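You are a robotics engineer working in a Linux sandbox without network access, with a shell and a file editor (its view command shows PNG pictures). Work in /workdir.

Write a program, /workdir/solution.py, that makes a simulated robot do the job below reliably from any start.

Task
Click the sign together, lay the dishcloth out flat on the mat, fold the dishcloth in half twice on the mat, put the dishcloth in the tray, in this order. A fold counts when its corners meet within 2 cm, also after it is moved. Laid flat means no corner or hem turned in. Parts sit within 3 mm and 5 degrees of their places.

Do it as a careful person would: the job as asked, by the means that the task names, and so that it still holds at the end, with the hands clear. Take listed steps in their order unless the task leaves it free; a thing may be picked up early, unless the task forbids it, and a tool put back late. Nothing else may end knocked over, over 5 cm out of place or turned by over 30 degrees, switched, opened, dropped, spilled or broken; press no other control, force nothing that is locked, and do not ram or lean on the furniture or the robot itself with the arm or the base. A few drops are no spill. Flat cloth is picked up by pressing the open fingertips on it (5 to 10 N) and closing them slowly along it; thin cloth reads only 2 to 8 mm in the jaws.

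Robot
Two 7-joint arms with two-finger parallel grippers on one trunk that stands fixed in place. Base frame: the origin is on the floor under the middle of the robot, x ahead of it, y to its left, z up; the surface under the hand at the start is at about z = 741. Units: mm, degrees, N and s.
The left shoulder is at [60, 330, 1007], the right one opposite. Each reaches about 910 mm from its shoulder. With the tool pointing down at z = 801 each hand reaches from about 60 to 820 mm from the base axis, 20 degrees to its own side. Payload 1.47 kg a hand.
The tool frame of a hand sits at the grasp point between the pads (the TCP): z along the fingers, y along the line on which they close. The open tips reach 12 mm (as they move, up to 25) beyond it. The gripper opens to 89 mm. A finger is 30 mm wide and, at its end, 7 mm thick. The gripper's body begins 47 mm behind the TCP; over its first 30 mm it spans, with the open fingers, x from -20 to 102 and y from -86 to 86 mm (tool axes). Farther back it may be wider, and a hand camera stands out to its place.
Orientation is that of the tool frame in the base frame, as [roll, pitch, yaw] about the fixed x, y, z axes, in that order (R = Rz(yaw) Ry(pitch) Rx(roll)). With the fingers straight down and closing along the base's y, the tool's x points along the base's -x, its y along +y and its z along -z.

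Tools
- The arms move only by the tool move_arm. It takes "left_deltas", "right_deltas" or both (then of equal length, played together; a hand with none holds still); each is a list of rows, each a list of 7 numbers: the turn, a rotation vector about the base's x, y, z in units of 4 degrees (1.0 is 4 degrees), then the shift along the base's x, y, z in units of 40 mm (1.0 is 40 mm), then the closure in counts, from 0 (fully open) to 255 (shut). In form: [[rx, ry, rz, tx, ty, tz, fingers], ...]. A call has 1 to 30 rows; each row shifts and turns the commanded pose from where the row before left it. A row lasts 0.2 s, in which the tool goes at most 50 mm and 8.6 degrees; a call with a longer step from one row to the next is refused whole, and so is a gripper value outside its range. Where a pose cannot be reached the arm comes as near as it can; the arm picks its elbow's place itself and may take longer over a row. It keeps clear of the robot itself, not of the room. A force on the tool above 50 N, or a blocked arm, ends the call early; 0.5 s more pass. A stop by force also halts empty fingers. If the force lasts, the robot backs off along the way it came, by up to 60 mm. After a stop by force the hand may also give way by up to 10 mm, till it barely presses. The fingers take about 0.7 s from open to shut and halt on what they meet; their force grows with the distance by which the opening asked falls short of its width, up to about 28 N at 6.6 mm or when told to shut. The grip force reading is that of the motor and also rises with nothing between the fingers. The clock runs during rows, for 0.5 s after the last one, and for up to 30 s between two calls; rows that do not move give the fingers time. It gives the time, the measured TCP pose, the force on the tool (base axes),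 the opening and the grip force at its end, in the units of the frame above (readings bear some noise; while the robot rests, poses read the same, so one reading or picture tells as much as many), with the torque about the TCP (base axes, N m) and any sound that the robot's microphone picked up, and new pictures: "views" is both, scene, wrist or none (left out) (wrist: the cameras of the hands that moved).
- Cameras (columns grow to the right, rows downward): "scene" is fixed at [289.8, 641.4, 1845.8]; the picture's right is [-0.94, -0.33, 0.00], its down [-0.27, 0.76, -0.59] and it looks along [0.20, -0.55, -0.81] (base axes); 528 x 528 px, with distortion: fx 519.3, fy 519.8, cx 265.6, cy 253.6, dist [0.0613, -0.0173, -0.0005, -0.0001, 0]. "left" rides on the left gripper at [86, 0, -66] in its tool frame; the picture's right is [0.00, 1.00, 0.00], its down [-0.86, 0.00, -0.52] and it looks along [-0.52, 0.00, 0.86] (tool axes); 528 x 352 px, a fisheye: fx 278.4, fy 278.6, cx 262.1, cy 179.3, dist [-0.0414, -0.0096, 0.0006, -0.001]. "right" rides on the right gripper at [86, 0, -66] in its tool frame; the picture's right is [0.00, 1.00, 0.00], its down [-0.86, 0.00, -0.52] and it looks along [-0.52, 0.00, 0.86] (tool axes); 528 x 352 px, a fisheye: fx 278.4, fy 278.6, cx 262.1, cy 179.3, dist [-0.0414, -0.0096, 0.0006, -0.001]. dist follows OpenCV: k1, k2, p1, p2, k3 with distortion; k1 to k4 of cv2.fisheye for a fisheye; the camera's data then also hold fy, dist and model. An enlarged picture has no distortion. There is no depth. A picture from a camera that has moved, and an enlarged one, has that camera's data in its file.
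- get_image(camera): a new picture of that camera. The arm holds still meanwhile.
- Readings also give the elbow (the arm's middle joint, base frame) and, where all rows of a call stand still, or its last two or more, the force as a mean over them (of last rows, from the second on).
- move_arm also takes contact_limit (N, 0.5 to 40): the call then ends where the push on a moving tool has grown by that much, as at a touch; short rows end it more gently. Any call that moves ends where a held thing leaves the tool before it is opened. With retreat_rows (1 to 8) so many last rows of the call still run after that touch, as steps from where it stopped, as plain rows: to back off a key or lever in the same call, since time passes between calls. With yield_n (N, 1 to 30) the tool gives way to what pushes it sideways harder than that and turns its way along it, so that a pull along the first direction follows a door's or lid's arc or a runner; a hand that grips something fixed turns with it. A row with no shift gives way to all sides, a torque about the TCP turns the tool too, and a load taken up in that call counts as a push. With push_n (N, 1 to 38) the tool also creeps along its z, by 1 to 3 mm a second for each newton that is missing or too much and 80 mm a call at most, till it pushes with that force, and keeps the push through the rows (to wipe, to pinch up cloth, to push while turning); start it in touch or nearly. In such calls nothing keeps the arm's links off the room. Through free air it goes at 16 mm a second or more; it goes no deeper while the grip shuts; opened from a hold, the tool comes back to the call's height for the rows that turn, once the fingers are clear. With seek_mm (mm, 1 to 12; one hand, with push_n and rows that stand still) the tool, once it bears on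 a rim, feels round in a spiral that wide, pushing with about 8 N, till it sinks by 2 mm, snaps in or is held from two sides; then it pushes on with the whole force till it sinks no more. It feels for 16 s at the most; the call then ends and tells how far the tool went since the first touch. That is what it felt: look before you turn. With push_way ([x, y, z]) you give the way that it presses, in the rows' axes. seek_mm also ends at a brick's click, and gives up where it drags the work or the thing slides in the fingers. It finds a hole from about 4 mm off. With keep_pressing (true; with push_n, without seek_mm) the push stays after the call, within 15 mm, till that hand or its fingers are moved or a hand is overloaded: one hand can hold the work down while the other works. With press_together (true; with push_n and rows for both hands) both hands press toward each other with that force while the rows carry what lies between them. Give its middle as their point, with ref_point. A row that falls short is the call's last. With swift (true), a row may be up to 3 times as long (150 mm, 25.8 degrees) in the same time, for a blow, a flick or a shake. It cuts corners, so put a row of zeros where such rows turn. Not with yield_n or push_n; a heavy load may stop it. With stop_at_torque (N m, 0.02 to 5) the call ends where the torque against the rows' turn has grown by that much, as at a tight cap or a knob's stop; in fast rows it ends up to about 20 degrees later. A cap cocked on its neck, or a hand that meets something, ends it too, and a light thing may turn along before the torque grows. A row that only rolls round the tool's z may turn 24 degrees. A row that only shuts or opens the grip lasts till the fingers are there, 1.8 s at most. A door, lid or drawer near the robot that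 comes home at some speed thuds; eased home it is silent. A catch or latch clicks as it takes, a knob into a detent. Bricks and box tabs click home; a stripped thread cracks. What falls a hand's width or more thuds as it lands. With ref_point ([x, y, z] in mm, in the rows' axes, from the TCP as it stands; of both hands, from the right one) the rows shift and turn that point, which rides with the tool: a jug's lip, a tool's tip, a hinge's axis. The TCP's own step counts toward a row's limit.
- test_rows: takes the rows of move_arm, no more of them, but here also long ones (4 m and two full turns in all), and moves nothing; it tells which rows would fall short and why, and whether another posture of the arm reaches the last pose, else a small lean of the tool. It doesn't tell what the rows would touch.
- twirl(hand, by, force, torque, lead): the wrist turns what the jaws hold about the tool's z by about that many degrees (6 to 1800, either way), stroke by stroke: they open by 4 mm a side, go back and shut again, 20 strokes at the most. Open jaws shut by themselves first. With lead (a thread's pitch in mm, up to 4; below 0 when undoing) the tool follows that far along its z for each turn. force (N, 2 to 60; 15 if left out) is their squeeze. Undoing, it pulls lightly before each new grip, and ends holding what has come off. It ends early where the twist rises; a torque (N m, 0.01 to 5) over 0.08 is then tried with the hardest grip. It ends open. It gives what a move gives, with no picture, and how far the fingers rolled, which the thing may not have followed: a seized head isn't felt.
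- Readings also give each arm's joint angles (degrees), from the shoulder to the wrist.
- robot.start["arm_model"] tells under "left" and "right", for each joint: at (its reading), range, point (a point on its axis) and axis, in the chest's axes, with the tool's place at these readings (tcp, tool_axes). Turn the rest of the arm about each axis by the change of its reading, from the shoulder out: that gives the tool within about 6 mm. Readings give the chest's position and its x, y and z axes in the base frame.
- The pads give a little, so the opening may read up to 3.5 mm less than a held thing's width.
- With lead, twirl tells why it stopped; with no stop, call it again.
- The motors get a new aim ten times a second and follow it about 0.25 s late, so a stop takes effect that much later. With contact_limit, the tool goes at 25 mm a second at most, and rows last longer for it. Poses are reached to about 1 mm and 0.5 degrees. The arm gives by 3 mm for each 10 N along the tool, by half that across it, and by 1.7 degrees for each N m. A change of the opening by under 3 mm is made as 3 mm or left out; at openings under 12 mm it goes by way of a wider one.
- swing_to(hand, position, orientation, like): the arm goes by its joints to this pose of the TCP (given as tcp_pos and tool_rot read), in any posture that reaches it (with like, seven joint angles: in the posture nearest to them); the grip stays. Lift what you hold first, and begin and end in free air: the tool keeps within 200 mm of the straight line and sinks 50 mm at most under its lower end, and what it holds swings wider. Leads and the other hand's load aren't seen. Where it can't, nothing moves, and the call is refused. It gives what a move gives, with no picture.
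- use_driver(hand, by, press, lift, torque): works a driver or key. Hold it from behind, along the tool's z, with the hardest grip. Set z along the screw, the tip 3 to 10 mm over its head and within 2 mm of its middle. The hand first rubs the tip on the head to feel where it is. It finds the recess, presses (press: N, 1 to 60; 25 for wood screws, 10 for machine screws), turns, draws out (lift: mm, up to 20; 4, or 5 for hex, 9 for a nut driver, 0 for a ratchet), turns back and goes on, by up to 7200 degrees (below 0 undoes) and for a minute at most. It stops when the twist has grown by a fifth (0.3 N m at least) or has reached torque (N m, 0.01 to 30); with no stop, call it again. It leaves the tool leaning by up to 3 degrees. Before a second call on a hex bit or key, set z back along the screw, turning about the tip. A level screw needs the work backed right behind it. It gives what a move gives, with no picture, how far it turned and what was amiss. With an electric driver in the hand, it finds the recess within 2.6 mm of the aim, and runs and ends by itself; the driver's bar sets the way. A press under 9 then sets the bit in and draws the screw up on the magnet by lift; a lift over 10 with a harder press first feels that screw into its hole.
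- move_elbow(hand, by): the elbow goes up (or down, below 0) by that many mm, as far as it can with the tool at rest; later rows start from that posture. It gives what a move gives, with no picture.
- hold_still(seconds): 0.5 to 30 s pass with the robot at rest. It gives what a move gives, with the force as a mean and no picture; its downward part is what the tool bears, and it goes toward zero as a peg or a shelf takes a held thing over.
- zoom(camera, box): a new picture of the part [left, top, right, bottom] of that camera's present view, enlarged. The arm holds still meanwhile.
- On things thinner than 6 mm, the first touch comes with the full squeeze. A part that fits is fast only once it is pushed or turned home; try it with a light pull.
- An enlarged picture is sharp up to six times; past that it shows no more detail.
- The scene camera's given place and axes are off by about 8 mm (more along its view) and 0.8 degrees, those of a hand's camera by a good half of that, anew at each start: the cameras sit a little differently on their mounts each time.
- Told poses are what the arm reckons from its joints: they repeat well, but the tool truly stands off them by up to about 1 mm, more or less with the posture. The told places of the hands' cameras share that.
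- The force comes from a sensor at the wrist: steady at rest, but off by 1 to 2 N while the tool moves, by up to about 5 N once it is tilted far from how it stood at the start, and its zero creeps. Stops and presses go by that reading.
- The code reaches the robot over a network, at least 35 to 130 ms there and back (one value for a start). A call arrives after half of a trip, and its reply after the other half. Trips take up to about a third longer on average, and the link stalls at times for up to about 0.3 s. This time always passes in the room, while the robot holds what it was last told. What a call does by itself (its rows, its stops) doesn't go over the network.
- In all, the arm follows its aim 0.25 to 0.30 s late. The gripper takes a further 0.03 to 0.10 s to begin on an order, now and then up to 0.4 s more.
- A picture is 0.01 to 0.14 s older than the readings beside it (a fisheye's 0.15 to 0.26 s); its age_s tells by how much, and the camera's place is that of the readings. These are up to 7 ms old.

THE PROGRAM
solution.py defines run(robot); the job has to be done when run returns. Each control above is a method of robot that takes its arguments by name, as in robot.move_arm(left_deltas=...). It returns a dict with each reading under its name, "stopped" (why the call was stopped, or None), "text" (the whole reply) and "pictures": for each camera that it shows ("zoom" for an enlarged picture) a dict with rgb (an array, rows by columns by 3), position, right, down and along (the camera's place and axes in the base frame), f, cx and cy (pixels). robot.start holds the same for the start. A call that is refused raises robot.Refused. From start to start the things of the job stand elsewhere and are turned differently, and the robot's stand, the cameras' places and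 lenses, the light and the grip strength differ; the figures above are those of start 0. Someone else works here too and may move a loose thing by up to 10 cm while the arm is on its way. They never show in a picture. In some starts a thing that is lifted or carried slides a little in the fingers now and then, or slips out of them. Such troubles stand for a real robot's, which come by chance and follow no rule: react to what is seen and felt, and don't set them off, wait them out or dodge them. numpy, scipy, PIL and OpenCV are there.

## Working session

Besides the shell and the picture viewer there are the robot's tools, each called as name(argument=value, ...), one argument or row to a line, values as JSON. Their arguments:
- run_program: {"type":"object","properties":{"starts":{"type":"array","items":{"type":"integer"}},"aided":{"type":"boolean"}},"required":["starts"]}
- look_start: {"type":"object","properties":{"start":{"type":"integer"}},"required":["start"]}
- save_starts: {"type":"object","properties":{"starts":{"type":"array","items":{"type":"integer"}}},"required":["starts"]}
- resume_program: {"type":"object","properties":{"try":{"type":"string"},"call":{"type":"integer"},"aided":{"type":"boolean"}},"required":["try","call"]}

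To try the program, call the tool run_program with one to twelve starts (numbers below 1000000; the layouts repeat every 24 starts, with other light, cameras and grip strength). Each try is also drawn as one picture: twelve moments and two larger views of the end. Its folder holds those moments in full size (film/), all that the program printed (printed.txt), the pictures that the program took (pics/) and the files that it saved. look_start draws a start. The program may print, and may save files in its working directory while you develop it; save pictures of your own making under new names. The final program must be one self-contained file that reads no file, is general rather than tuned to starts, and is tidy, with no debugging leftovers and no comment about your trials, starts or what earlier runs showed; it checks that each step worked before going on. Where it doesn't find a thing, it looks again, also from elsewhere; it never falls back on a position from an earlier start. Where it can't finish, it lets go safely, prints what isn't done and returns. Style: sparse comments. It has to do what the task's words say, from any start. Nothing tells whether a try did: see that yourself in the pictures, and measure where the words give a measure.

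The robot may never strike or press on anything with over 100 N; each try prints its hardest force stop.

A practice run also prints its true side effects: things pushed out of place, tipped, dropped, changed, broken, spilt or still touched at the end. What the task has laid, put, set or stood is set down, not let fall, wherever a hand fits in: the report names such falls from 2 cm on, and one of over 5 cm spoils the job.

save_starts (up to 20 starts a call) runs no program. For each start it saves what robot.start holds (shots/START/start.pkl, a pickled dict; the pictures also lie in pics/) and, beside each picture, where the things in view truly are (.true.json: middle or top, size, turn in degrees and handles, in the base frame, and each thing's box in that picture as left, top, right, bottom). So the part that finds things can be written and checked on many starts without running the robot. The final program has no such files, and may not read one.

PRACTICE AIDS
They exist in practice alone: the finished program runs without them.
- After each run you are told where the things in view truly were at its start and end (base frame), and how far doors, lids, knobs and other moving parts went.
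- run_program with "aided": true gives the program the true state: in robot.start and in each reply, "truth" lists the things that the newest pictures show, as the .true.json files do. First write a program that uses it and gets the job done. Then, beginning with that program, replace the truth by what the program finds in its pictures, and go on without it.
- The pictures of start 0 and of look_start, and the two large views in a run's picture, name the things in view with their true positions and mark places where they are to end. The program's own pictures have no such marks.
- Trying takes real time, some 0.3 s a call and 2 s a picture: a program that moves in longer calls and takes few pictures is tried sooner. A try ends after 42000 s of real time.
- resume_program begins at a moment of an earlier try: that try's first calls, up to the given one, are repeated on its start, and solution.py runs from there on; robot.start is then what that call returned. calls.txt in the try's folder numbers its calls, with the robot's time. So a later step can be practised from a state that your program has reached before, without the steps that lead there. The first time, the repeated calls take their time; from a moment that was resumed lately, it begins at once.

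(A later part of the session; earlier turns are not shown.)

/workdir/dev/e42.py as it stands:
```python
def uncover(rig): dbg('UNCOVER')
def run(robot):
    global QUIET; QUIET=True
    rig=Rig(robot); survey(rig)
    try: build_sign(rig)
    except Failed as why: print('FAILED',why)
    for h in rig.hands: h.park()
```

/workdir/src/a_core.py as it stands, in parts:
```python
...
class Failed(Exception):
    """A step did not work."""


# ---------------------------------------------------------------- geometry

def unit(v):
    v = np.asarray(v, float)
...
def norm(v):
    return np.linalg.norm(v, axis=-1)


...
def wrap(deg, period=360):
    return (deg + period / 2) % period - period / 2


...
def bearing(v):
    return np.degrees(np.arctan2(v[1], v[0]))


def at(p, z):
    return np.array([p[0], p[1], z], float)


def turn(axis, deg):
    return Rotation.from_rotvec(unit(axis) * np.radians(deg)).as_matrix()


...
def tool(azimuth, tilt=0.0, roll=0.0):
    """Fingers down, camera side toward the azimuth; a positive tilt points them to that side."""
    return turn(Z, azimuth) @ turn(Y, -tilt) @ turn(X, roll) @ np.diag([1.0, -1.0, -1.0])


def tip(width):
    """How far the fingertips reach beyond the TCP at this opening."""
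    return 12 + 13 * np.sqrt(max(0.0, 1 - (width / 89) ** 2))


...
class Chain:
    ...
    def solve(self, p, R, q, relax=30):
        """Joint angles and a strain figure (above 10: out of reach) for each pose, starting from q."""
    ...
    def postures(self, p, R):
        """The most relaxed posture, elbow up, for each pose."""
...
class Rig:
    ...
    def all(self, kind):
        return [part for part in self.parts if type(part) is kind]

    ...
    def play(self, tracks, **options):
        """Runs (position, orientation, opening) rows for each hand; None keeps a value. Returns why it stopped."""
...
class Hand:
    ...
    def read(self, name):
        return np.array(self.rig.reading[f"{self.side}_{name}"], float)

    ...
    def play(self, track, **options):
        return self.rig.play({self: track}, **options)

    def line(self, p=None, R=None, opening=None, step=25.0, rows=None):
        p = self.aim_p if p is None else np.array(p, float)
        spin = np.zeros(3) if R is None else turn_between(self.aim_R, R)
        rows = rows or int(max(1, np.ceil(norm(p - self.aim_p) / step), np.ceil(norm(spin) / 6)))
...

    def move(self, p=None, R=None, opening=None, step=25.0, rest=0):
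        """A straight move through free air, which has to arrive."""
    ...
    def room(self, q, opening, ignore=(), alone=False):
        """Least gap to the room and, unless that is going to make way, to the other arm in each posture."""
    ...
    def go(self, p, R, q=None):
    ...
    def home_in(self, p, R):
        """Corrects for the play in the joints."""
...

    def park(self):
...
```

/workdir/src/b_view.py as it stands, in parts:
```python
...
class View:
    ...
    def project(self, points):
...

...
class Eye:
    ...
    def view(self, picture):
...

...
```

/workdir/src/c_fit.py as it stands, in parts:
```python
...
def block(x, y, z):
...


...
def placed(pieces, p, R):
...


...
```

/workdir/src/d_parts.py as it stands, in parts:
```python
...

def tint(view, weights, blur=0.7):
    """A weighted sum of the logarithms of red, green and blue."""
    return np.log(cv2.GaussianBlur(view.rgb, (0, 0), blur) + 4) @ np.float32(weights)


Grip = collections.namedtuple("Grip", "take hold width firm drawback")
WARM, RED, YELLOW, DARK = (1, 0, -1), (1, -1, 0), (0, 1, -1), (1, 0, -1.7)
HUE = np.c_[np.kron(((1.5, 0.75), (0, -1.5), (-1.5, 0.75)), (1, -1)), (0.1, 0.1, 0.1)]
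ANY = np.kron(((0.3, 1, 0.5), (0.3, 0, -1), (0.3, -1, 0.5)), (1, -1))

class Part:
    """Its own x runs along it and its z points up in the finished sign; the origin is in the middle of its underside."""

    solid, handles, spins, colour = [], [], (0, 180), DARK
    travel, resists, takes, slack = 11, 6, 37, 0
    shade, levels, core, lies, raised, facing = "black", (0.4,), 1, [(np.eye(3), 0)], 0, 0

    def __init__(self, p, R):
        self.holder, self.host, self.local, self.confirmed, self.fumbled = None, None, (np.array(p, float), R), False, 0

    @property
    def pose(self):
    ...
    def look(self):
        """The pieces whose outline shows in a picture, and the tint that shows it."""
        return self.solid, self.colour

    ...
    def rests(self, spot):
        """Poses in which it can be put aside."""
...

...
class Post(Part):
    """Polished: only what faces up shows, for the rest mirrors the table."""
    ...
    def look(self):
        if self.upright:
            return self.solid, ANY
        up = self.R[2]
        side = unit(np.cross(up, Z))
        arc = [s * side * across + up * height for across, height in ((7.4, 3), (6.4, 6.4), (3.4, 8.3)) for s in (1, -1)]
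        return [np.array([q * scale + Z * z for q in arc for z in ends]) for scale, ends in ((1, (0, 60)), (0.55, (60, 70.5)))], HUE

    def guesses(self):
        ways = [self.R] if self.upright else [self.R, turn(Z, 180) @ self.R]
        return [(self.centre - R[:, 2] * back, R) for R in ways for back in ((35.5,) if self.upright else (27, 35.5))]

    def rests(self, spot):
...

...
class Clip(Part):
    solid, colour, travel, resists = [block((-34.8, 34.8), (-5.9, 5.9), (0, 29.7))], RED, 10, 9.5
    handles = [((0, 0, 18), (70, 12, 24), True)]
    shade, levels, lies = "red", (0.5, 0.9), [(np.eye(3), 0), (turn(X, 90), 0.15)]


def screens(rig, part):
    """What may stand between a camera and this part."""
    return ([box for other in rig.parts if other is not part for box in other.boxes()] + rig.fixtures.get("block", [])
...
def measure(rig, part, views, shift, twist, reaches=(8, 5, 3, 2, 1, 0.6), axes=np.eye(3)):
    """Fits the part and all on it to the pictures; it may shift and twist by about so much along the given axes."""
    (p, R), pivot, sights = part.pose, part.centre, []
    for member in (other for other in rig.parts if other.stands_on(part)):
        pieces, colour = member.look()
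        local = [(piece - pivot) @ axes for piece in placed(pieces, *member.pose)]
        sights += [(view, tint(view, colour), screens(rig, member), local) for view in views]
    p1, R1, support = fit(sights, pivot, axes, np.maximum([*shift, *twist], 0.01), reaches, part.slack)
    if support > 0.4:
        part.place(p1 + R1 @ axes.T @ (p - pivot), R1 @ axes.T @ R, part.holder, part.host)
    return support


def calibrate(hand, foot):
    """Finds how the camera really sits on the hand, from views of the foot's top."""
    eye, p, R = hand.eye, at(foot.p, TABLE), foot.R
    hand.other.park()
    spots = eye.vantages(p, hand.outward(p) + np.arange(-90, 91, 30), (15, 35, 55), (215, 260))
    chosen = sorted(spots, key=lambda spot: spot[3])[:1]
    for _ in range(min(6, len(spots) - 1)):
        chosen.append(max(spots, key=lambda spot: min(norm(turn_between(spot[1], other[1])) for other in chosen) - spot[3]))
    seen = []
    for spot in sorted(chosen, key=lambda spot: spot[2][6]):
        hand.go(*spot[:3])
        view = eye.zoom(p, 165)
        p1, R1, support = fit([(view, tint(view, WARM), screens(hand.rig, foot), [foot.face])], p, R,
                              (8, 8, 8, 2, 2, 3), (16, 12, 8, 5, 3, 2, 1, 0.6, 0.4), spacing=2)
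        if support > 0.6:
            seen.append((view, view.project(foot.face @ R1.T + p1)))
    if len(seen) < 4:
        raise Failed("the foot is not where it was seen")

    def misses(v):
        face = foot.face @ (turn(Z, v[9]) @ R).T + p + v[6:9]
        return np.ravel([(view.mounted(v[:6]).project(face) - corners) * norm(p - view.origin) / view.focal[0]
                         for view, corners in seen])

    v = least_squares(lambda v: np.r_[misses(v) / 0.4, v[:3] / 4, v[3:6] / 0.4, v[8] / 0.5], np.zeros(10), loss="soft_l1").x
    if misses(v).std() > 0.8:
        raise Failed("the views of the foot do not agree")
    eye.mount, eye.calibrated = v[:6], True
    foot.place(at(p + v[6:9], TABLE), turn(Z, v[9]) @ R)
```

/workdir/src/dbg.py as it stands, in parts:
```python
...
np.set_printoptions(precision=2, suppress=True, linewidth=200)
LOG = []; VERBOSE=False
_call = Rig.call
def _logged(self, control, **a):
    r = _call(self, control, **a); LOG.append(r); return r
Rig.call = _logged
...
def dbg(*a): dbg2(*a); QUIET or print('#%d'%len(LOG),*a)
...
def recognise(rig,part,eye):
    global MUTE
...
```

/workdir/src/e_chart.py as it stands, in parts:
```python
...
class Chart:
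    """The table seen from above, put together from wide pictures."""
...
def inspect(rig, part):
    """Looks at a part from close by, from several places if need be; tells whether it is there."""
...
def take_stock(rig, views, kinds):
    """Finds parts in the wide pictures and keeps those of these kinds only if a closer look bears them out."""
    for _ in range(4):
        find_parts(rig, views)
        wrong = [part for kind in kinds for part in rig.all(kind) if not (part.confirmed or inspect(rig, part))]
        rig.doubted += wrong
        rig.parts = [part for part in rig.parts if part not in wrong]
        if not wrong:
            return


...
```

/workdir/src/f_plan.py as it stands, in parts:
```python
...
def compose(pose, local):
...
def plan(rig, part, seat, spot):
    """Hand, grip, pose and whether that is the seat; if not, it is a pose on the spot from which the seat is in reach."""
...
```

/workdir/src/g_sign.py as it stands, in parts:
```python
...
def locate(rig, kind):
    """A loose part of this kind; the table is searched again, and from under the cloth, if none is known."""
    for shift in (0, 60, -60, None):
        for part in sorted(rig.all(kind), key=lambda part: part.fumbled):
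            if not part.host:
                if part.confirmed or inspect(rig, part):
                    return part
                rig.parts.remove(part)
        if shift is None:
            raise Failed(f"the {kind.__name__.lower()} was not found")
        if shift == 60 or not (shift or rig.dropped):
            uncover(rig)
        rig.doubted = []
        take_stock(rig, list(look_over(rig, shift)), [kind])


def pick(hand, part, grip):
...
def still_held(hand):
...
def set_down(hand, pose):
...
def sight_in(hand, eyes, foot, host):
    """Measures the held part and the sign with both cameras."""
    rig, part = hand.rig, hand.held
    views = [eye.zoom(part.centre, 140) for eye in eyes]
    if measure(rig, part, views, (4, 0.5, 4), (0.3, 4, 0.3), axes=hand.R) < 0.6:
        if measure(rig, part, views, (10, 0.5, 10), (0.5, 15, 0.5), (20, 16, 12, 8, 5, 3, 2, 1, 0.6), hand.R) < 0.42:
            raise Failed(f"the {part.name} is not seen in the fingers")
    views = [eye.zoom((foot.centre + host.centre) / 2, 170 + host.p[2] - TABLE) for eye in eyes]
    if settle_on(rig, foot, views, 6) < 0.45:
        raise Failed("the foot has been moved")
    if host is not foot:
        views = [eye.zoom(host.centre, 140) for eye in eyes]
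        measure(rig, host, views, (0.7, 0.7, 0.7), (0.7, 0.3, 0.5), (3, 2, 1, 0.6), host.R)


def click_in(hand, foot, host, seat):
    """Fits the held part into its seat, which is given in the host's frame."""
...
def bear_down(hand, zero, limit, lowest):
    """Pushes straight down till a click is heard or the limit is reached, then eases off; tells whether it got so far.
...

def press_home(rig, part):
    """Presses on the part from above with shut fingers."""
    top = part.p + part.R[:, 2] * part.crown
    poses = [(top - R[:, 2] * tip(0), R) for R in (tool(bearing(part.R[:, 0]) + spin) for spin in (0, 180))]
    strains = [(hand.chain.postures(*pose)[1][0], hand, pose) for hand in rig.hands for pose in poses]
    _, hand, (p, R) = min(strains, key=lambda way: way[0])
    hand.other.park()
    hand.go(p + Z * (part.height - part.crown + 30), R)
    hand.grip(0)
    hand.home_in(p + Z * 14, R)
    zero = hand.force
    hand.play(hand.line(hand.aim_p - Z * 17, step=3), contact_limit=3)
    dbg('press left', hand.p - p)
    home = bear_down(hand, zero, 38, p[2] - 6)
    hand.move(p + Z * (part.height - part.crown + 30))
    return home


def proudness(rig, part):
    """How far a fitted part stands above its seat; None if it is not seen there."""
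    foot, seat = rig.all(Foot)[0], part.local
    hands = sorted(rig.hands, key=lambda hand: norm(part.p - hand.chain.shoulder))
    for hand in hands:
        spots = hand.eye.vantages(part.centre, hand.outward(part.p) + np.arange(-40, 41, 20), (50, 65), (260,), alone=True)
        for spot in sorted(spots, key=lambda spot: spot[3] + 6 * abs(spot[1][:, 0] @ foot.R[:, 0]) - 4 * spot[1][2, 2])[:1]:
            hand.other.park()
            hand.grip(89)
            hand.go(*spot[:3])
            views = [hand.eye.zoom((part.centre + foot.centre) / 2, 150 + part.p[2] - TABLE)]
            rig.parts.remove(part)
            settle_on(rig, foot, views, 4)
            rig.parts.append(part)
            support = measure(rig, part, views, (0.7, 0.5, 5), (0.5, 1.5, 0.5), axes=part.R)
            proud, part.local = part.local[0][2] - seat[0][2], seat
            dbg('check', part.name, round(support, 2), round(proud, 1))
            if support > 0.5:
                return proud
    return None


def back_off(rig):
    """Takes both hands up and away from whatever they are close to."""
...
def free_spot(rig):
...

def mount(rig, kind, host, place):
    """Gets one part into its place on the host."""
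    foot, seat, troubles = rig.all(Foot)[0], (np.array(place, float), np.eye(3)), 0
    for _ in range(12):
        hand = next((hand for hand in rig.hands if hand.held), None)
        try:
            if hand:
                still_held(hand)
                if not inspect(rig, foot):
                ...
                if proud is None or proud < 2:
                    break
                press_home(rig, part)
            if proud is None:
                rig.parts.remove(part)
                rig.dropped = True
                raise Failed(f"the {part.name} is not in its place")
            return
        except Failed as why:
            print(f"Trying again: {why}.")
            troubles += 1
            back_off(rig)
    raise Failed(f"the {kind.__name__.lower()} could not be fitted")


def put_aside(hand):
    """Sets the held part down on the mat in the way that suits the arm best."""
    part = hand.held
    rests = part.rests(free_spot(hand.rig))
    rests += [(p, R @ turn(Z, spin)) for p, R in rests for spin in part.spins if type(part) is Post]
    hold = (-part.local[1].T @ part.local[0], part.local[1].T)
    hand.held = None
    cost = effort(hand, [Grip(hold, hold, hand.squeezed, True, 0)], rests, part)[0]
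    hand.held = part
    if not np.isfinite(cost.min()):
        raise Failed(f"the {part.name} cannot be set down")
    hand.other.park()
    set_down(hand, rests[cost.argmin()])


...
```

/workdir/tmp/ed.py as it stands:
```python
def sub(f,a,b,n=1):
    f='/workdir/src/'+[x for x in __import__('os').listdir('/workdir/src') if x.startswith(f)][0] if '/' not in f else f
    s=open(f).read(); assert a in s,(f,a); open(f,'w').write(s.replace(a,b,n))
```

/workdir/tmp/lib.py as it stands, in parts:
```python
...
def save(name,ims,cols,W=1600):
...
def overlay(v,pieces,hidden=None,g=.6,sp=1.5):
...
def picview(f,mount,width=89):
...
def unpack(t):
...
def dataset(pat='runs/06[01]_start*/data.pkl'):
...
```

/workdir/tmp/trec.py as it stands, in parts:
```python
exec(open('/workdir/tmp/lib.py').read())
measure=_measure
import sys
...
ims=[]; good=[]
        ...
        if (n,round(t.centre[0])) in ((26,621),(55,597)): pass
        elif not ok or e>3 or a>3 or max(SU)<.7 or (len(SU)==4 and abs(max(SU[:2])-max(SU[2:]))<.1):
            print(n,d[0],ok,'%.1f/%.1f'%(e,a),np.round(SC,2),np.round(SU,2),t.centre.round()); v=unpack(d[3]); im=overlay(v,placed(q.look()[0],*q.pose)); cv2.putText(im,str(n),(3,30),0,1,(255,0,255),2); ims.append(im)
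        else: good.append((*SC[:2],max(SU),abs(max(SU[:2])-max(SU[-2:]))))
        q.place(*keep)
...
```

View /workdir/tmp/a.png

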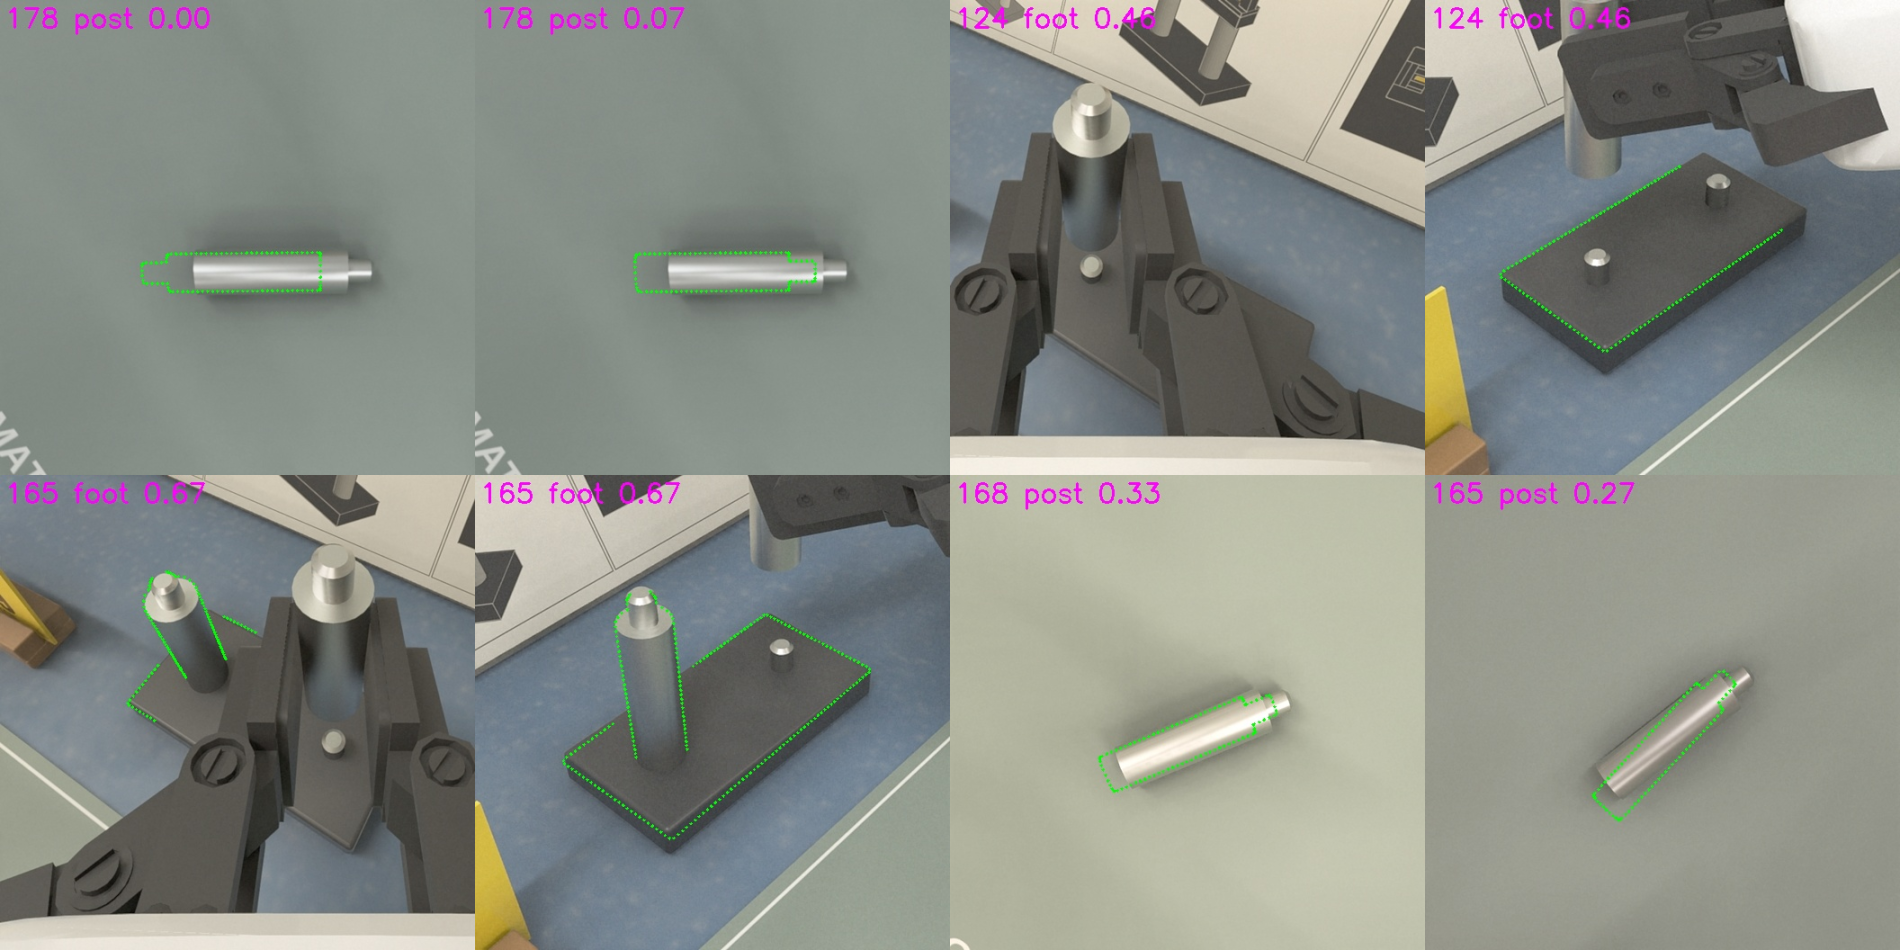

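```bash
cd /workdir && python3 - <<'EOF'
exec(open('/workdir/tmp/lib.py').read())
import re
# collect wide+zoom pairs of posts lying on the mat
OUT=[]
for n,c,yaw in ((49,(491,-41),-120),(54,(444,11),0),(57,(442,-187),60)):
    d=f'runs/062_start{n}/'; L=[l.split() for l in open(d+'calls.txt')]
    P=sorted((f for f in glob.glob(d+'pics/*.png') if not f.split('/')[-1].startswith('000')),key=lambda f:int(f.split('/')[-1].split('_')[0]))
    idx=[i for i,l in enumerate(L) if l[-1] in('zoom','get_image')]; print(n,len(P),len(idx))
    got=[]
    for k,(i,f) in enumerate(zip(idx,P)):
        if i>160 and f.endswith('zoom.png') and not P[k-1].endswith('zoom.png') and len(got)<7:
            z=picview(f,np.full(6,1e-6)); u=z.project(at(c,749))
            if norm(u-264)<70 and all(norm(z.origin-g)>15 for g in got):
                got.append(z.origin); w=picview(P[k-1],np.full(6,1e-6)); z.p,z.R=w.p,w.R
                pk=lambda v:({**v.picture,'rgb':cv2.imencode('.png',np.ascontiguousarray(v.picture['rgb']))[1]},v.p,v.R,v.width,v.mount)
                OUT.append((n,c,yaw,pk(w),pk(z)))
pickle.dump(OUT,open('tmp/matposts.pkl','wb')); print(len(OUT))
EOF
du -sh runs; for n in 48 49 54 57; do find runs/062_start$n -name 'm[0-9]*.jpg' -delete; rm -rf runs/062_start$n/pics; done
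python3 - <<'EOF'
exec(open('/workdir/tmp/ed.py').read())
sub('d_','''def tint(view, weights, blur=0.7):
    """A weighted sum of the logarithms of red, green and blue."""
    return np.log(cv2.GaussianBlur(view.rgb, (0, 0), blur) + 4) @ np.float32(weights)
''','''def tint(weights):
    """A likeness made of weighted sums of the logarithms of red, green and blue."""
    return lambda view: np.log(cv2.GaussianBlur(view.rgb, (0, 0), 0.7) + 4) @ np.float32(weights)


def gleam(view):
    """Steel differs from the ground in hue and is lighter than its own shadow; its highlights are cut off."""
    light = tint((0.4, 0.3, 0.3))(view)
    ground = np.log(cv2.medianBlur(np.uint8(view.rgb @ (0.4, 0.3, 0.3)), 151) + 4.0)
    return np.dstack([HUE(view), GA * np.minimum(light - ground, GB)])


GA, GB = 0.8, 0.1
''')
sub('d_','WARM, RED, YELLOW, DARK = (1, 0, -1), (1, -1, 0), (0, 1, -1), (1, 0, -1.7)','WARM, RED, YELLOW, DARK = map(tint, ((1, 0, -1), (1, -1, 0), (0, 1, -1), (1, 0, -1.7)))')
sub('d_','HUE = np.c_[np.kron(((1.5, 0.75), (0, -1.5), (-1.5, 0.75)), (1, -1)), (0.1, 0.1, 0.1)]','HUE = tint(np.kron(((1.5, 0.75), (0, -1.5), (-1.5, 0.75)), (1, -1)))')
sub('d_','ANY = np.kron(((0.3, 1, 0.5), (0.3, 0, -1), (0.3, -1, 0.5)), (1, -1))','ANY = tint(np.kron(((0.3, 1, 0.5), (0.3, 0, -1), (0.3, -1, 0.5)), (1, -1)))')
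sub('d_','solid, handles, spins, colour = [], [], (0, 180), DARK','solid, handles, spins = [], [], (0, 180)')
sub('d_','''and the tint that shows it."""
        return self.solid, self.colour''','''and the likeness that shows it."""
        return self.solid, DARK''')
sub('d_','(60, 70.5)))], HUE','(60, 70.5)))], gleam')
sub('d_','solid, colour, travel, resists = [block((-34.8, 34.8), (-5.9, 5.9), (0, 29.7))], RED, 10, 9.5','solid, travel, resists = [block((-34.8, 34.8), (-5.9, 5.9), (0, 29.7))], 10, 9.5')
sub('d_','''(0.5, 0.9), [(np.eye(3), 0), (turn(X, 90), 0.15)]
''','''(0.5, 0.9), [(np.eye(3), 0), (turn(X, 90), 0.15)]

    def look(self):
        return self.solid, RED
''')
sub('d_','pieces, colour = member.look()','pieces, likeness = member.look()')
sub('d_','tint(view, colour)','likeness(view)')
sub('d_','tint(view, WARM)','WARM(view)')
sub('d_','else (27, 35.5))]','else (18, 27, 36, 45))]')
EOF
cat > tmp/tmat.py <<'EOF'
exec(open('/workdir/tmp/lib.py').read())
import sys
measure=_measure; recognise=_rec
if len(sys.argv)>1: exec(sys.argv[1])
class FE:
    def __init__(s,d): s.d=d
    def wide(s): return unpack(s.d[3])
    def zoom(s,*a): return unpack(s.d[4])
_spot=Chart.spot; SC=[]; SU=[]
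def spot(s,kind,R,al): r=_spot(s,kind,R,al); SC.append(r[0]); return r
Chart.spot=spot
_so=settle_on
def settle_on(*a): s=_so(*a); SU.append(s); return s
rigs={n%24:rig for n,rig,o in dataset()}; ims=[]; out=[]
for d in pickle.load(open('tmp/matposts.pkl','rb')):
    n,c,yaw=d[:3]; rig=rigs[n%24]; R=turn(Z,yaw)@turn(Y,90); q=Post(at(c,750)-R[:,2]*35,R); rig.parts=[q]; SC.clear(); SU.clear()
    ok=recognise(rig,q,FE(d)); out.append('%d %.2f %.2f/%.2f %.0f %.0f'%(n,SC[0],max(SU[:4] or [0]),max(SU[4:] or [0]),norm(q.centre-at(c,750)),wrap(bearing(q.R[:,2])-yaw)))
    ims.append(overlay(unpack(d[4]),placed(q.look()[0],*q.pose))[100:-100,100:-100])
print(' | '.join(out)); save('a.png',ims,7,1900)
EOF
sed -i 's/^measure=_measure$/measure=_measure; recognise=_rec/; s/len(SU)==4 and abs(max(SU\[:2\])-max(SU\[2:\]))/len(SU)==8 and abs(max(SU[:4])-max(SU[4:]))/; s/abs(max(SU\[:2\])-max(SU\[-2:\]))/abs(max(SU[:4])-max(SU[-4:]))/' tmp/trec.py
python3 tmp/tmat.py "GA,GB=1.2,.2" & python3 tmp/tmat.py > tmp/o2.txt; wait; cat tmp/o2.txt
```

```text
49 1633 1633
54 655 655
57 1506 1506
17
3.8G	runs
49 0.68 0.75/0.84 5 90 | 49 0.69 0.76/0.89 4 89 | 49 0.74 0.82/0.96 4 90 | 49 0.78 0.51/0.96 9 89 | 49 0.51 0.71/0.78 5 90 | 49 0.70 0.50/0.51 1 0 | 49 0.29 0.56/0.59 1 0 | 54 0.48 0.70/0.83 7 -89 | 54 0.44 0.78/0.91 6 -89 | 54 0.36 0.63/0.85 6 -90 | 57 0.87 0.76/0.86 5 -89 | 57 0.94 0.72/0.98 5 -89 | 57 0.89 0.61/0.58 1 0 | 57 0.80 0.79/0.89 3 -90 | 57 0.87 0.80/0.90 4 -90 | 57 0.89 0.77/0.92 5 -90 | 57 0.89 0.53/0.65 5 -90
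49 0.68 0.68/0.85 5 91 | 49 0.69 0.75/0.87 4 90 | 49 0.74 0.75/0.88 4 90 | 49 0.78 0.45/0.89 8 90 | 49 0.51 0.70/0.77 5 90 | 49 0.70 0.54/0.63 3 92 | 49 0.29 0.56/0.58 1 0 | 54 0.48 0.72/0.78 6 -89 | 54 0.44 0.76/0.90 6 -89 | 54 0.36 0.69/0.68 6 90 | 57 0.87 0.70/0.93 5 -89 | 57 0.94 0.72/0.93 5 -89 | 57 0.89 0.59/0.74 5 -91 | 57 0.80 0.78/0.89 3 -90 | 57 0.87 0.74/0.80 4 -90 | 57 0.89 0.40/0.57 1 0 | 57 0.89 0.40/0.56 1 0
```

```bash
cd /workdir && rm -f tmp/a.png; python3 tmp/tmat.py "GA,GB=1.2,.2" >/dev/null
```

```text
(no output)
```

View /workdir/tmp/a.png

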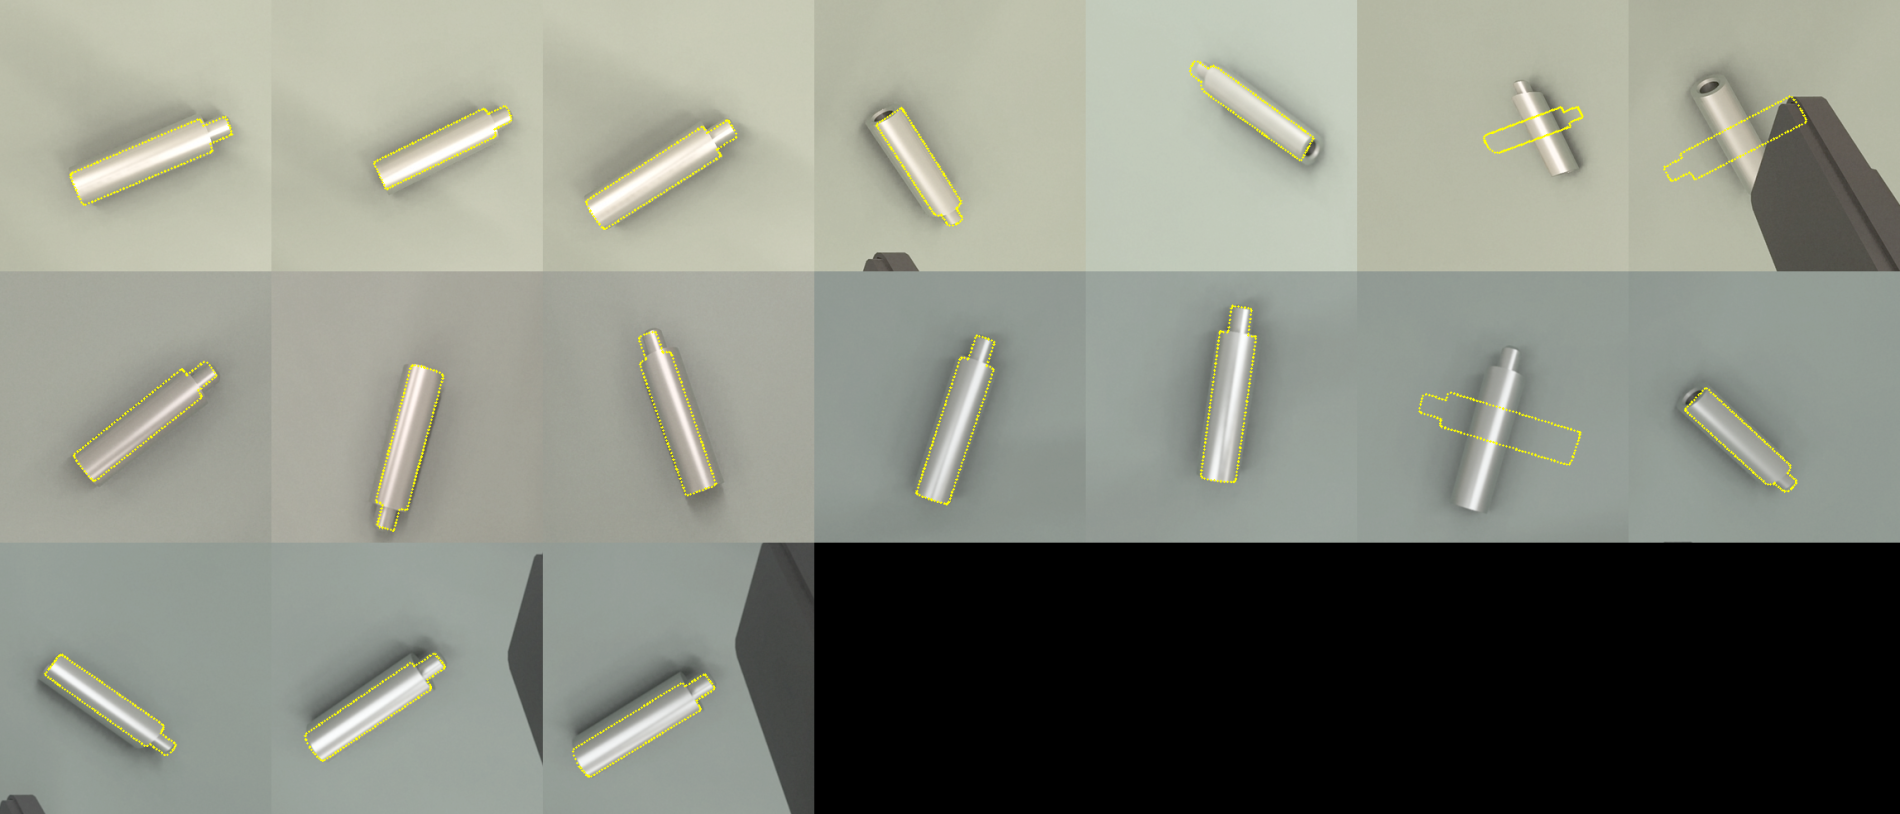

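```bash
cd /workdir && python3 - <<'EOF'
exec(open('/workdir/tmp/ed.py').read())
sub('e_','if not (part.confirmed or inspect(rig, part))]','if not (part.host or part.confirmed or inspect(rig, part))]')
f='/workdir/src/g_sign.py'; s=open(f).read()
a=s.index('def press_home'); b=s.index('def proudness')
s=s[:a]+'''def press_home(rig, part):
    """Presses on the part from above with the shut fingertips, or with their lower edge where the tool has to lean."""
    top, lift, ways = part.p + part.R[:, 2] * part.crown, Z * (part.height - part.crown + 30), []
    tilts = np.repeat((0, 15, 30), 4)
    tools = np.array([tool(bearing(part.R[:, 0]) + spin, tilt) for spin, tilt in zip(itertools.cycle((0, 90, 180, 270)), tilts)])
    places = top - tools[:, :, 2] * tip(0) + tools[:, :, 0] * 14 * (tilts > 0)[:, None]
    for hand in rig.hands:
        q, strain = hand.chain.postures(places, tools)
        strain = np.maximum(strain, hand.chain.solve(places + lift, tools, q, relax=0)[1])
        cost = strain + tilts / 5 + 100 * (hand.room(q, 0, [other for other in rig.parts if other.host], alone=True) < 5)
        cost += 50 * (part.crown < part.height) * (np.abs(tools[:, :, 0] @ part.R[:, 0]) > 0.5) * (tilts > 0)
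        ways.append((cost.min(), hand, places[cost.argmin()], tools[cost.argmin()]))
    _, hand, p, R = min(ways, key=lambda way: way[0])
    hand.other.park()
    hand.grip(0)
    hand.go(p + lift, R)
    hand.home_in(p + Z * 14, R)
    zero = hand.force
    hand.play(hand.line(hand.aim_p - Z * 17, step=3), contact_limit=3)
    dbg('press left', hand.p - p, hand.side, round(np.degrees(np.arccos(-R[2, 2]))))
    home = bear_down(hand, zero, 38, p[2] - 6)
    hand.move(p + lift)
    return home


'''+s[b:]
a=s.index('def mount('); b=s.index('def put_aside')
s=s[:a]+'''def make_sure(rig, part):
    """Looks at a fitted part and presses it home if it stands proud."""
    for _ in range(3):
        proud = proudness(rig, part)
        if proud is None:
            rig.parts.remove(part)
            rig.dropped = True
            raise Failed(f"the {part.name} is not in its place")
        if proud < 2:
            return
        press_home(rig, part)
    raise Hopeless(f"the {part.name} does not go home")


def mount(rig, kind, host, place):
    """Gets one part into its place on the host, picking up from wherever a failed attempt has left off."""
    foot, seat, troubles = rig.all(Foot)[0], (np.array(place, float), np.eye(3)), 0
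    for _ in range(10):
        hand = next((hand for hand in rig.hands if hand.held), None)
        fitted = [part for part in rig.all(kind) if part.host and norm(part.local[0] - place) < 10]
        try:
            if fitted:
                return make_sure(rig, fitted[0])
            if hand:
                still_held(hand)
                if not inspect(rig, foot):
                    raise Failed("the foot was not found")
                if troubles % 2 == 0 and hand.held.rests(foot.p):
                    put_aside(hand)
                    continue
            else:
                part = locate(rig, kind)
                hand, grip, pose, final = plan(rig, part, compose(host.pose, seat), free_spot(rig))
                dbg('PLAN', part.name, hand.side, final)
                pick(hand, part, grip)
                if not final:
                    set_down(hand, pose)
                    continue
                seat = seat[0], host.R.T @ pose[1]
            click_in(hand, foot, host, seat)
        except Failed as why:
            print(f"Trying again: {why}.")
            troubles += 1
            back_off(rig)
    raise Hopeless(f"the {kind.__name__.lower()} could not be fitted")


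'''+s[b:]
s=s.replace('raise Failed(f"the {kind.__name__.lower()} was not found")','raise Hopeless(f"the {kind.__name__.lower()} was not found")')
s=s.replace("if settle_on(rig, foot, views, 6) < 0.45:","if settle_on(rig, foot, views, 6) < 0.35:")
open(f,'w').write(s)
sub('a_','''    """A step did not work."""
''','''    """A step did not work."""


class Hopeless(Exception):
    """Trying again will not help."""
''')
sub('d_','if support > 0.4:','if support > 0.35:')
sub('dbg','    r = _call(self, control, **a)','    if len(LOG)>CAP: raise Hopeless("call cap")\n    r = _call(self, control, **a)')
sub('dbg','LOG = [];','LOG = []; CAP=600;')
EOF
sed -i 's/except Failed as why/except (Failed,Hopeless) as why/; s/    for h in rig.hands: h.park()/    global CAP; CAP+=20\n    for h in rig.hands: h.park()/' dev/e42.py
python3 tmp/trec.py post 'runs/06[01]*/data.pkl' | cut -c1-100 & python3 tmp/trec.py post 'runs/06[01]*/data.pkl' "GA,GB=1.2,.2" | cut -c1-100 > tmp/o2.txt; wait; echo; cat tmp/o2.txt
```

```text
25 post True 1.7/3.5 [0.33 0.38] [0.7  0.7  0.96 0.96 0.79 0.74 0.74 0.5 ] [685. 221. 750.]
25 post True 1.5/3.8 [0.48 0.58] [0.65 0.64 0.98 0.98 0.79 0.71 0.71 0.55] [685. 221. 750.]
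25 post True 1.2/3.4 [0.55 0.64] [0.49 0.65 0.94 0.94 0.78 0.71 0.71 0.45] [685. 221. 750.]
26 post True 0.6/0.1 [0.79 0.75] [0.55 0.88 0.67 0.67 0.61 0.98 0.97 0.52] [ 667. -189.  749.]
26 post True 0.6/0.1 [0.8  0.76] [0.57 0.88 0.66 0.66 0.6  0.96 0.96 0.61] [ 667. -189.  749.]
26 post True 0.2/0.1 [0.79 0.72] [0.51 0.88 0.87 0.68 0.7  0.97 0.97 0.51] [ 667. -189.  749.]
38 post True 0.6/89.7 [0.34 0.31] [0.52 0.82 0.65 0.66 0.77 0.99 0.99 0.55] [690. 205. 749.]
38 post True 0.2/90.7 [0.34 0.31] [0.63 0.79 0.68 0.68 0.74 0.97 0.97 0.66] [690. 205. 749.]
38 post True 0.6/89.6 [0.34 0.34] [0.46 0.57 0.8  0.73 0.98 0.98 0.66 0.54] [690. 205. 749.]
126 [[0.34 0.37 0.88 0.  ]
 [0.62 0.67 0.95 0.17]
 [0.84 0.8  0.99 0.19]
 [0.98 0.96 1.   0.21]]

25 post True 1.6/3.4 [0.48 0.58] [0.68 0.65 0.98 0.98 0.79 0.72 0.72 0.57] [685. 221. 750.]
25 post True 1.2/3.0 [0.55 0.64] [0.49 0.66 0.9  0.9  0.79 0.75 0.73 0.57] [685. 221. 750.]
26 post True 0.9/0.3 [0.8  0.76] [0.68 0.89 0.7  0.68 0.58 0.97 0.97 0.66] [ 667. -189.  749.]
32 post True 1.7/0.1 [0.48 0.43] [0.5  0.79 0.69 0.71 0.72 0.88 0.88 0.58] [610. 261. 749.]
53 post True 1.6/1.7 [0.82 0.8 ] [0.46 0.43 0.79 0.51 0.66 0.7  0.72 0.52] [ 738. -223.  749.]
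53 post True 2.1/3.6 [0.81 0.77] [0.44 0.67 0.68 0.63 0.52 0.82 0.82 0.55] [ 677. -166.  749.]
36 post True 0.9/0.3 [0.84 0.77] [0.31 0.49 0.74 0.75 0.65 0.65 0.65 0.38] [ 657. -271.  749.]
38 post True 0.6/89.6 [0.34 0.31] [0.54 0.82 0.68 0.74 0.77 1.   1.   0.6 ] [690. 205. 749.]
38 post True 0.2/90.6 [0.34 0.31] [0.64 0.8  0.64 0.61 0.75 0.98 0.98 0.7 ] [690. 205. 749.]
38 post True 0.6/89.7 [0.34 0.34] [0.48 0.55 0.77 0.73 0.96 0.96 0.66 0.54] [690. 205. 749.]
65 post True 3.0/0.1 [0.93 0.84] [0.57 0.66 1.   0.61 0.82 0.82 0.7  0.53] [650. -49. 749.]
124 [[0.33 0.37 0.79 0.  ]
 [0.61 0.67 0.94 0.14]
 [0.84 0.8  1.   0.18]
 [0.98 0.96 1.   0.22]]
```

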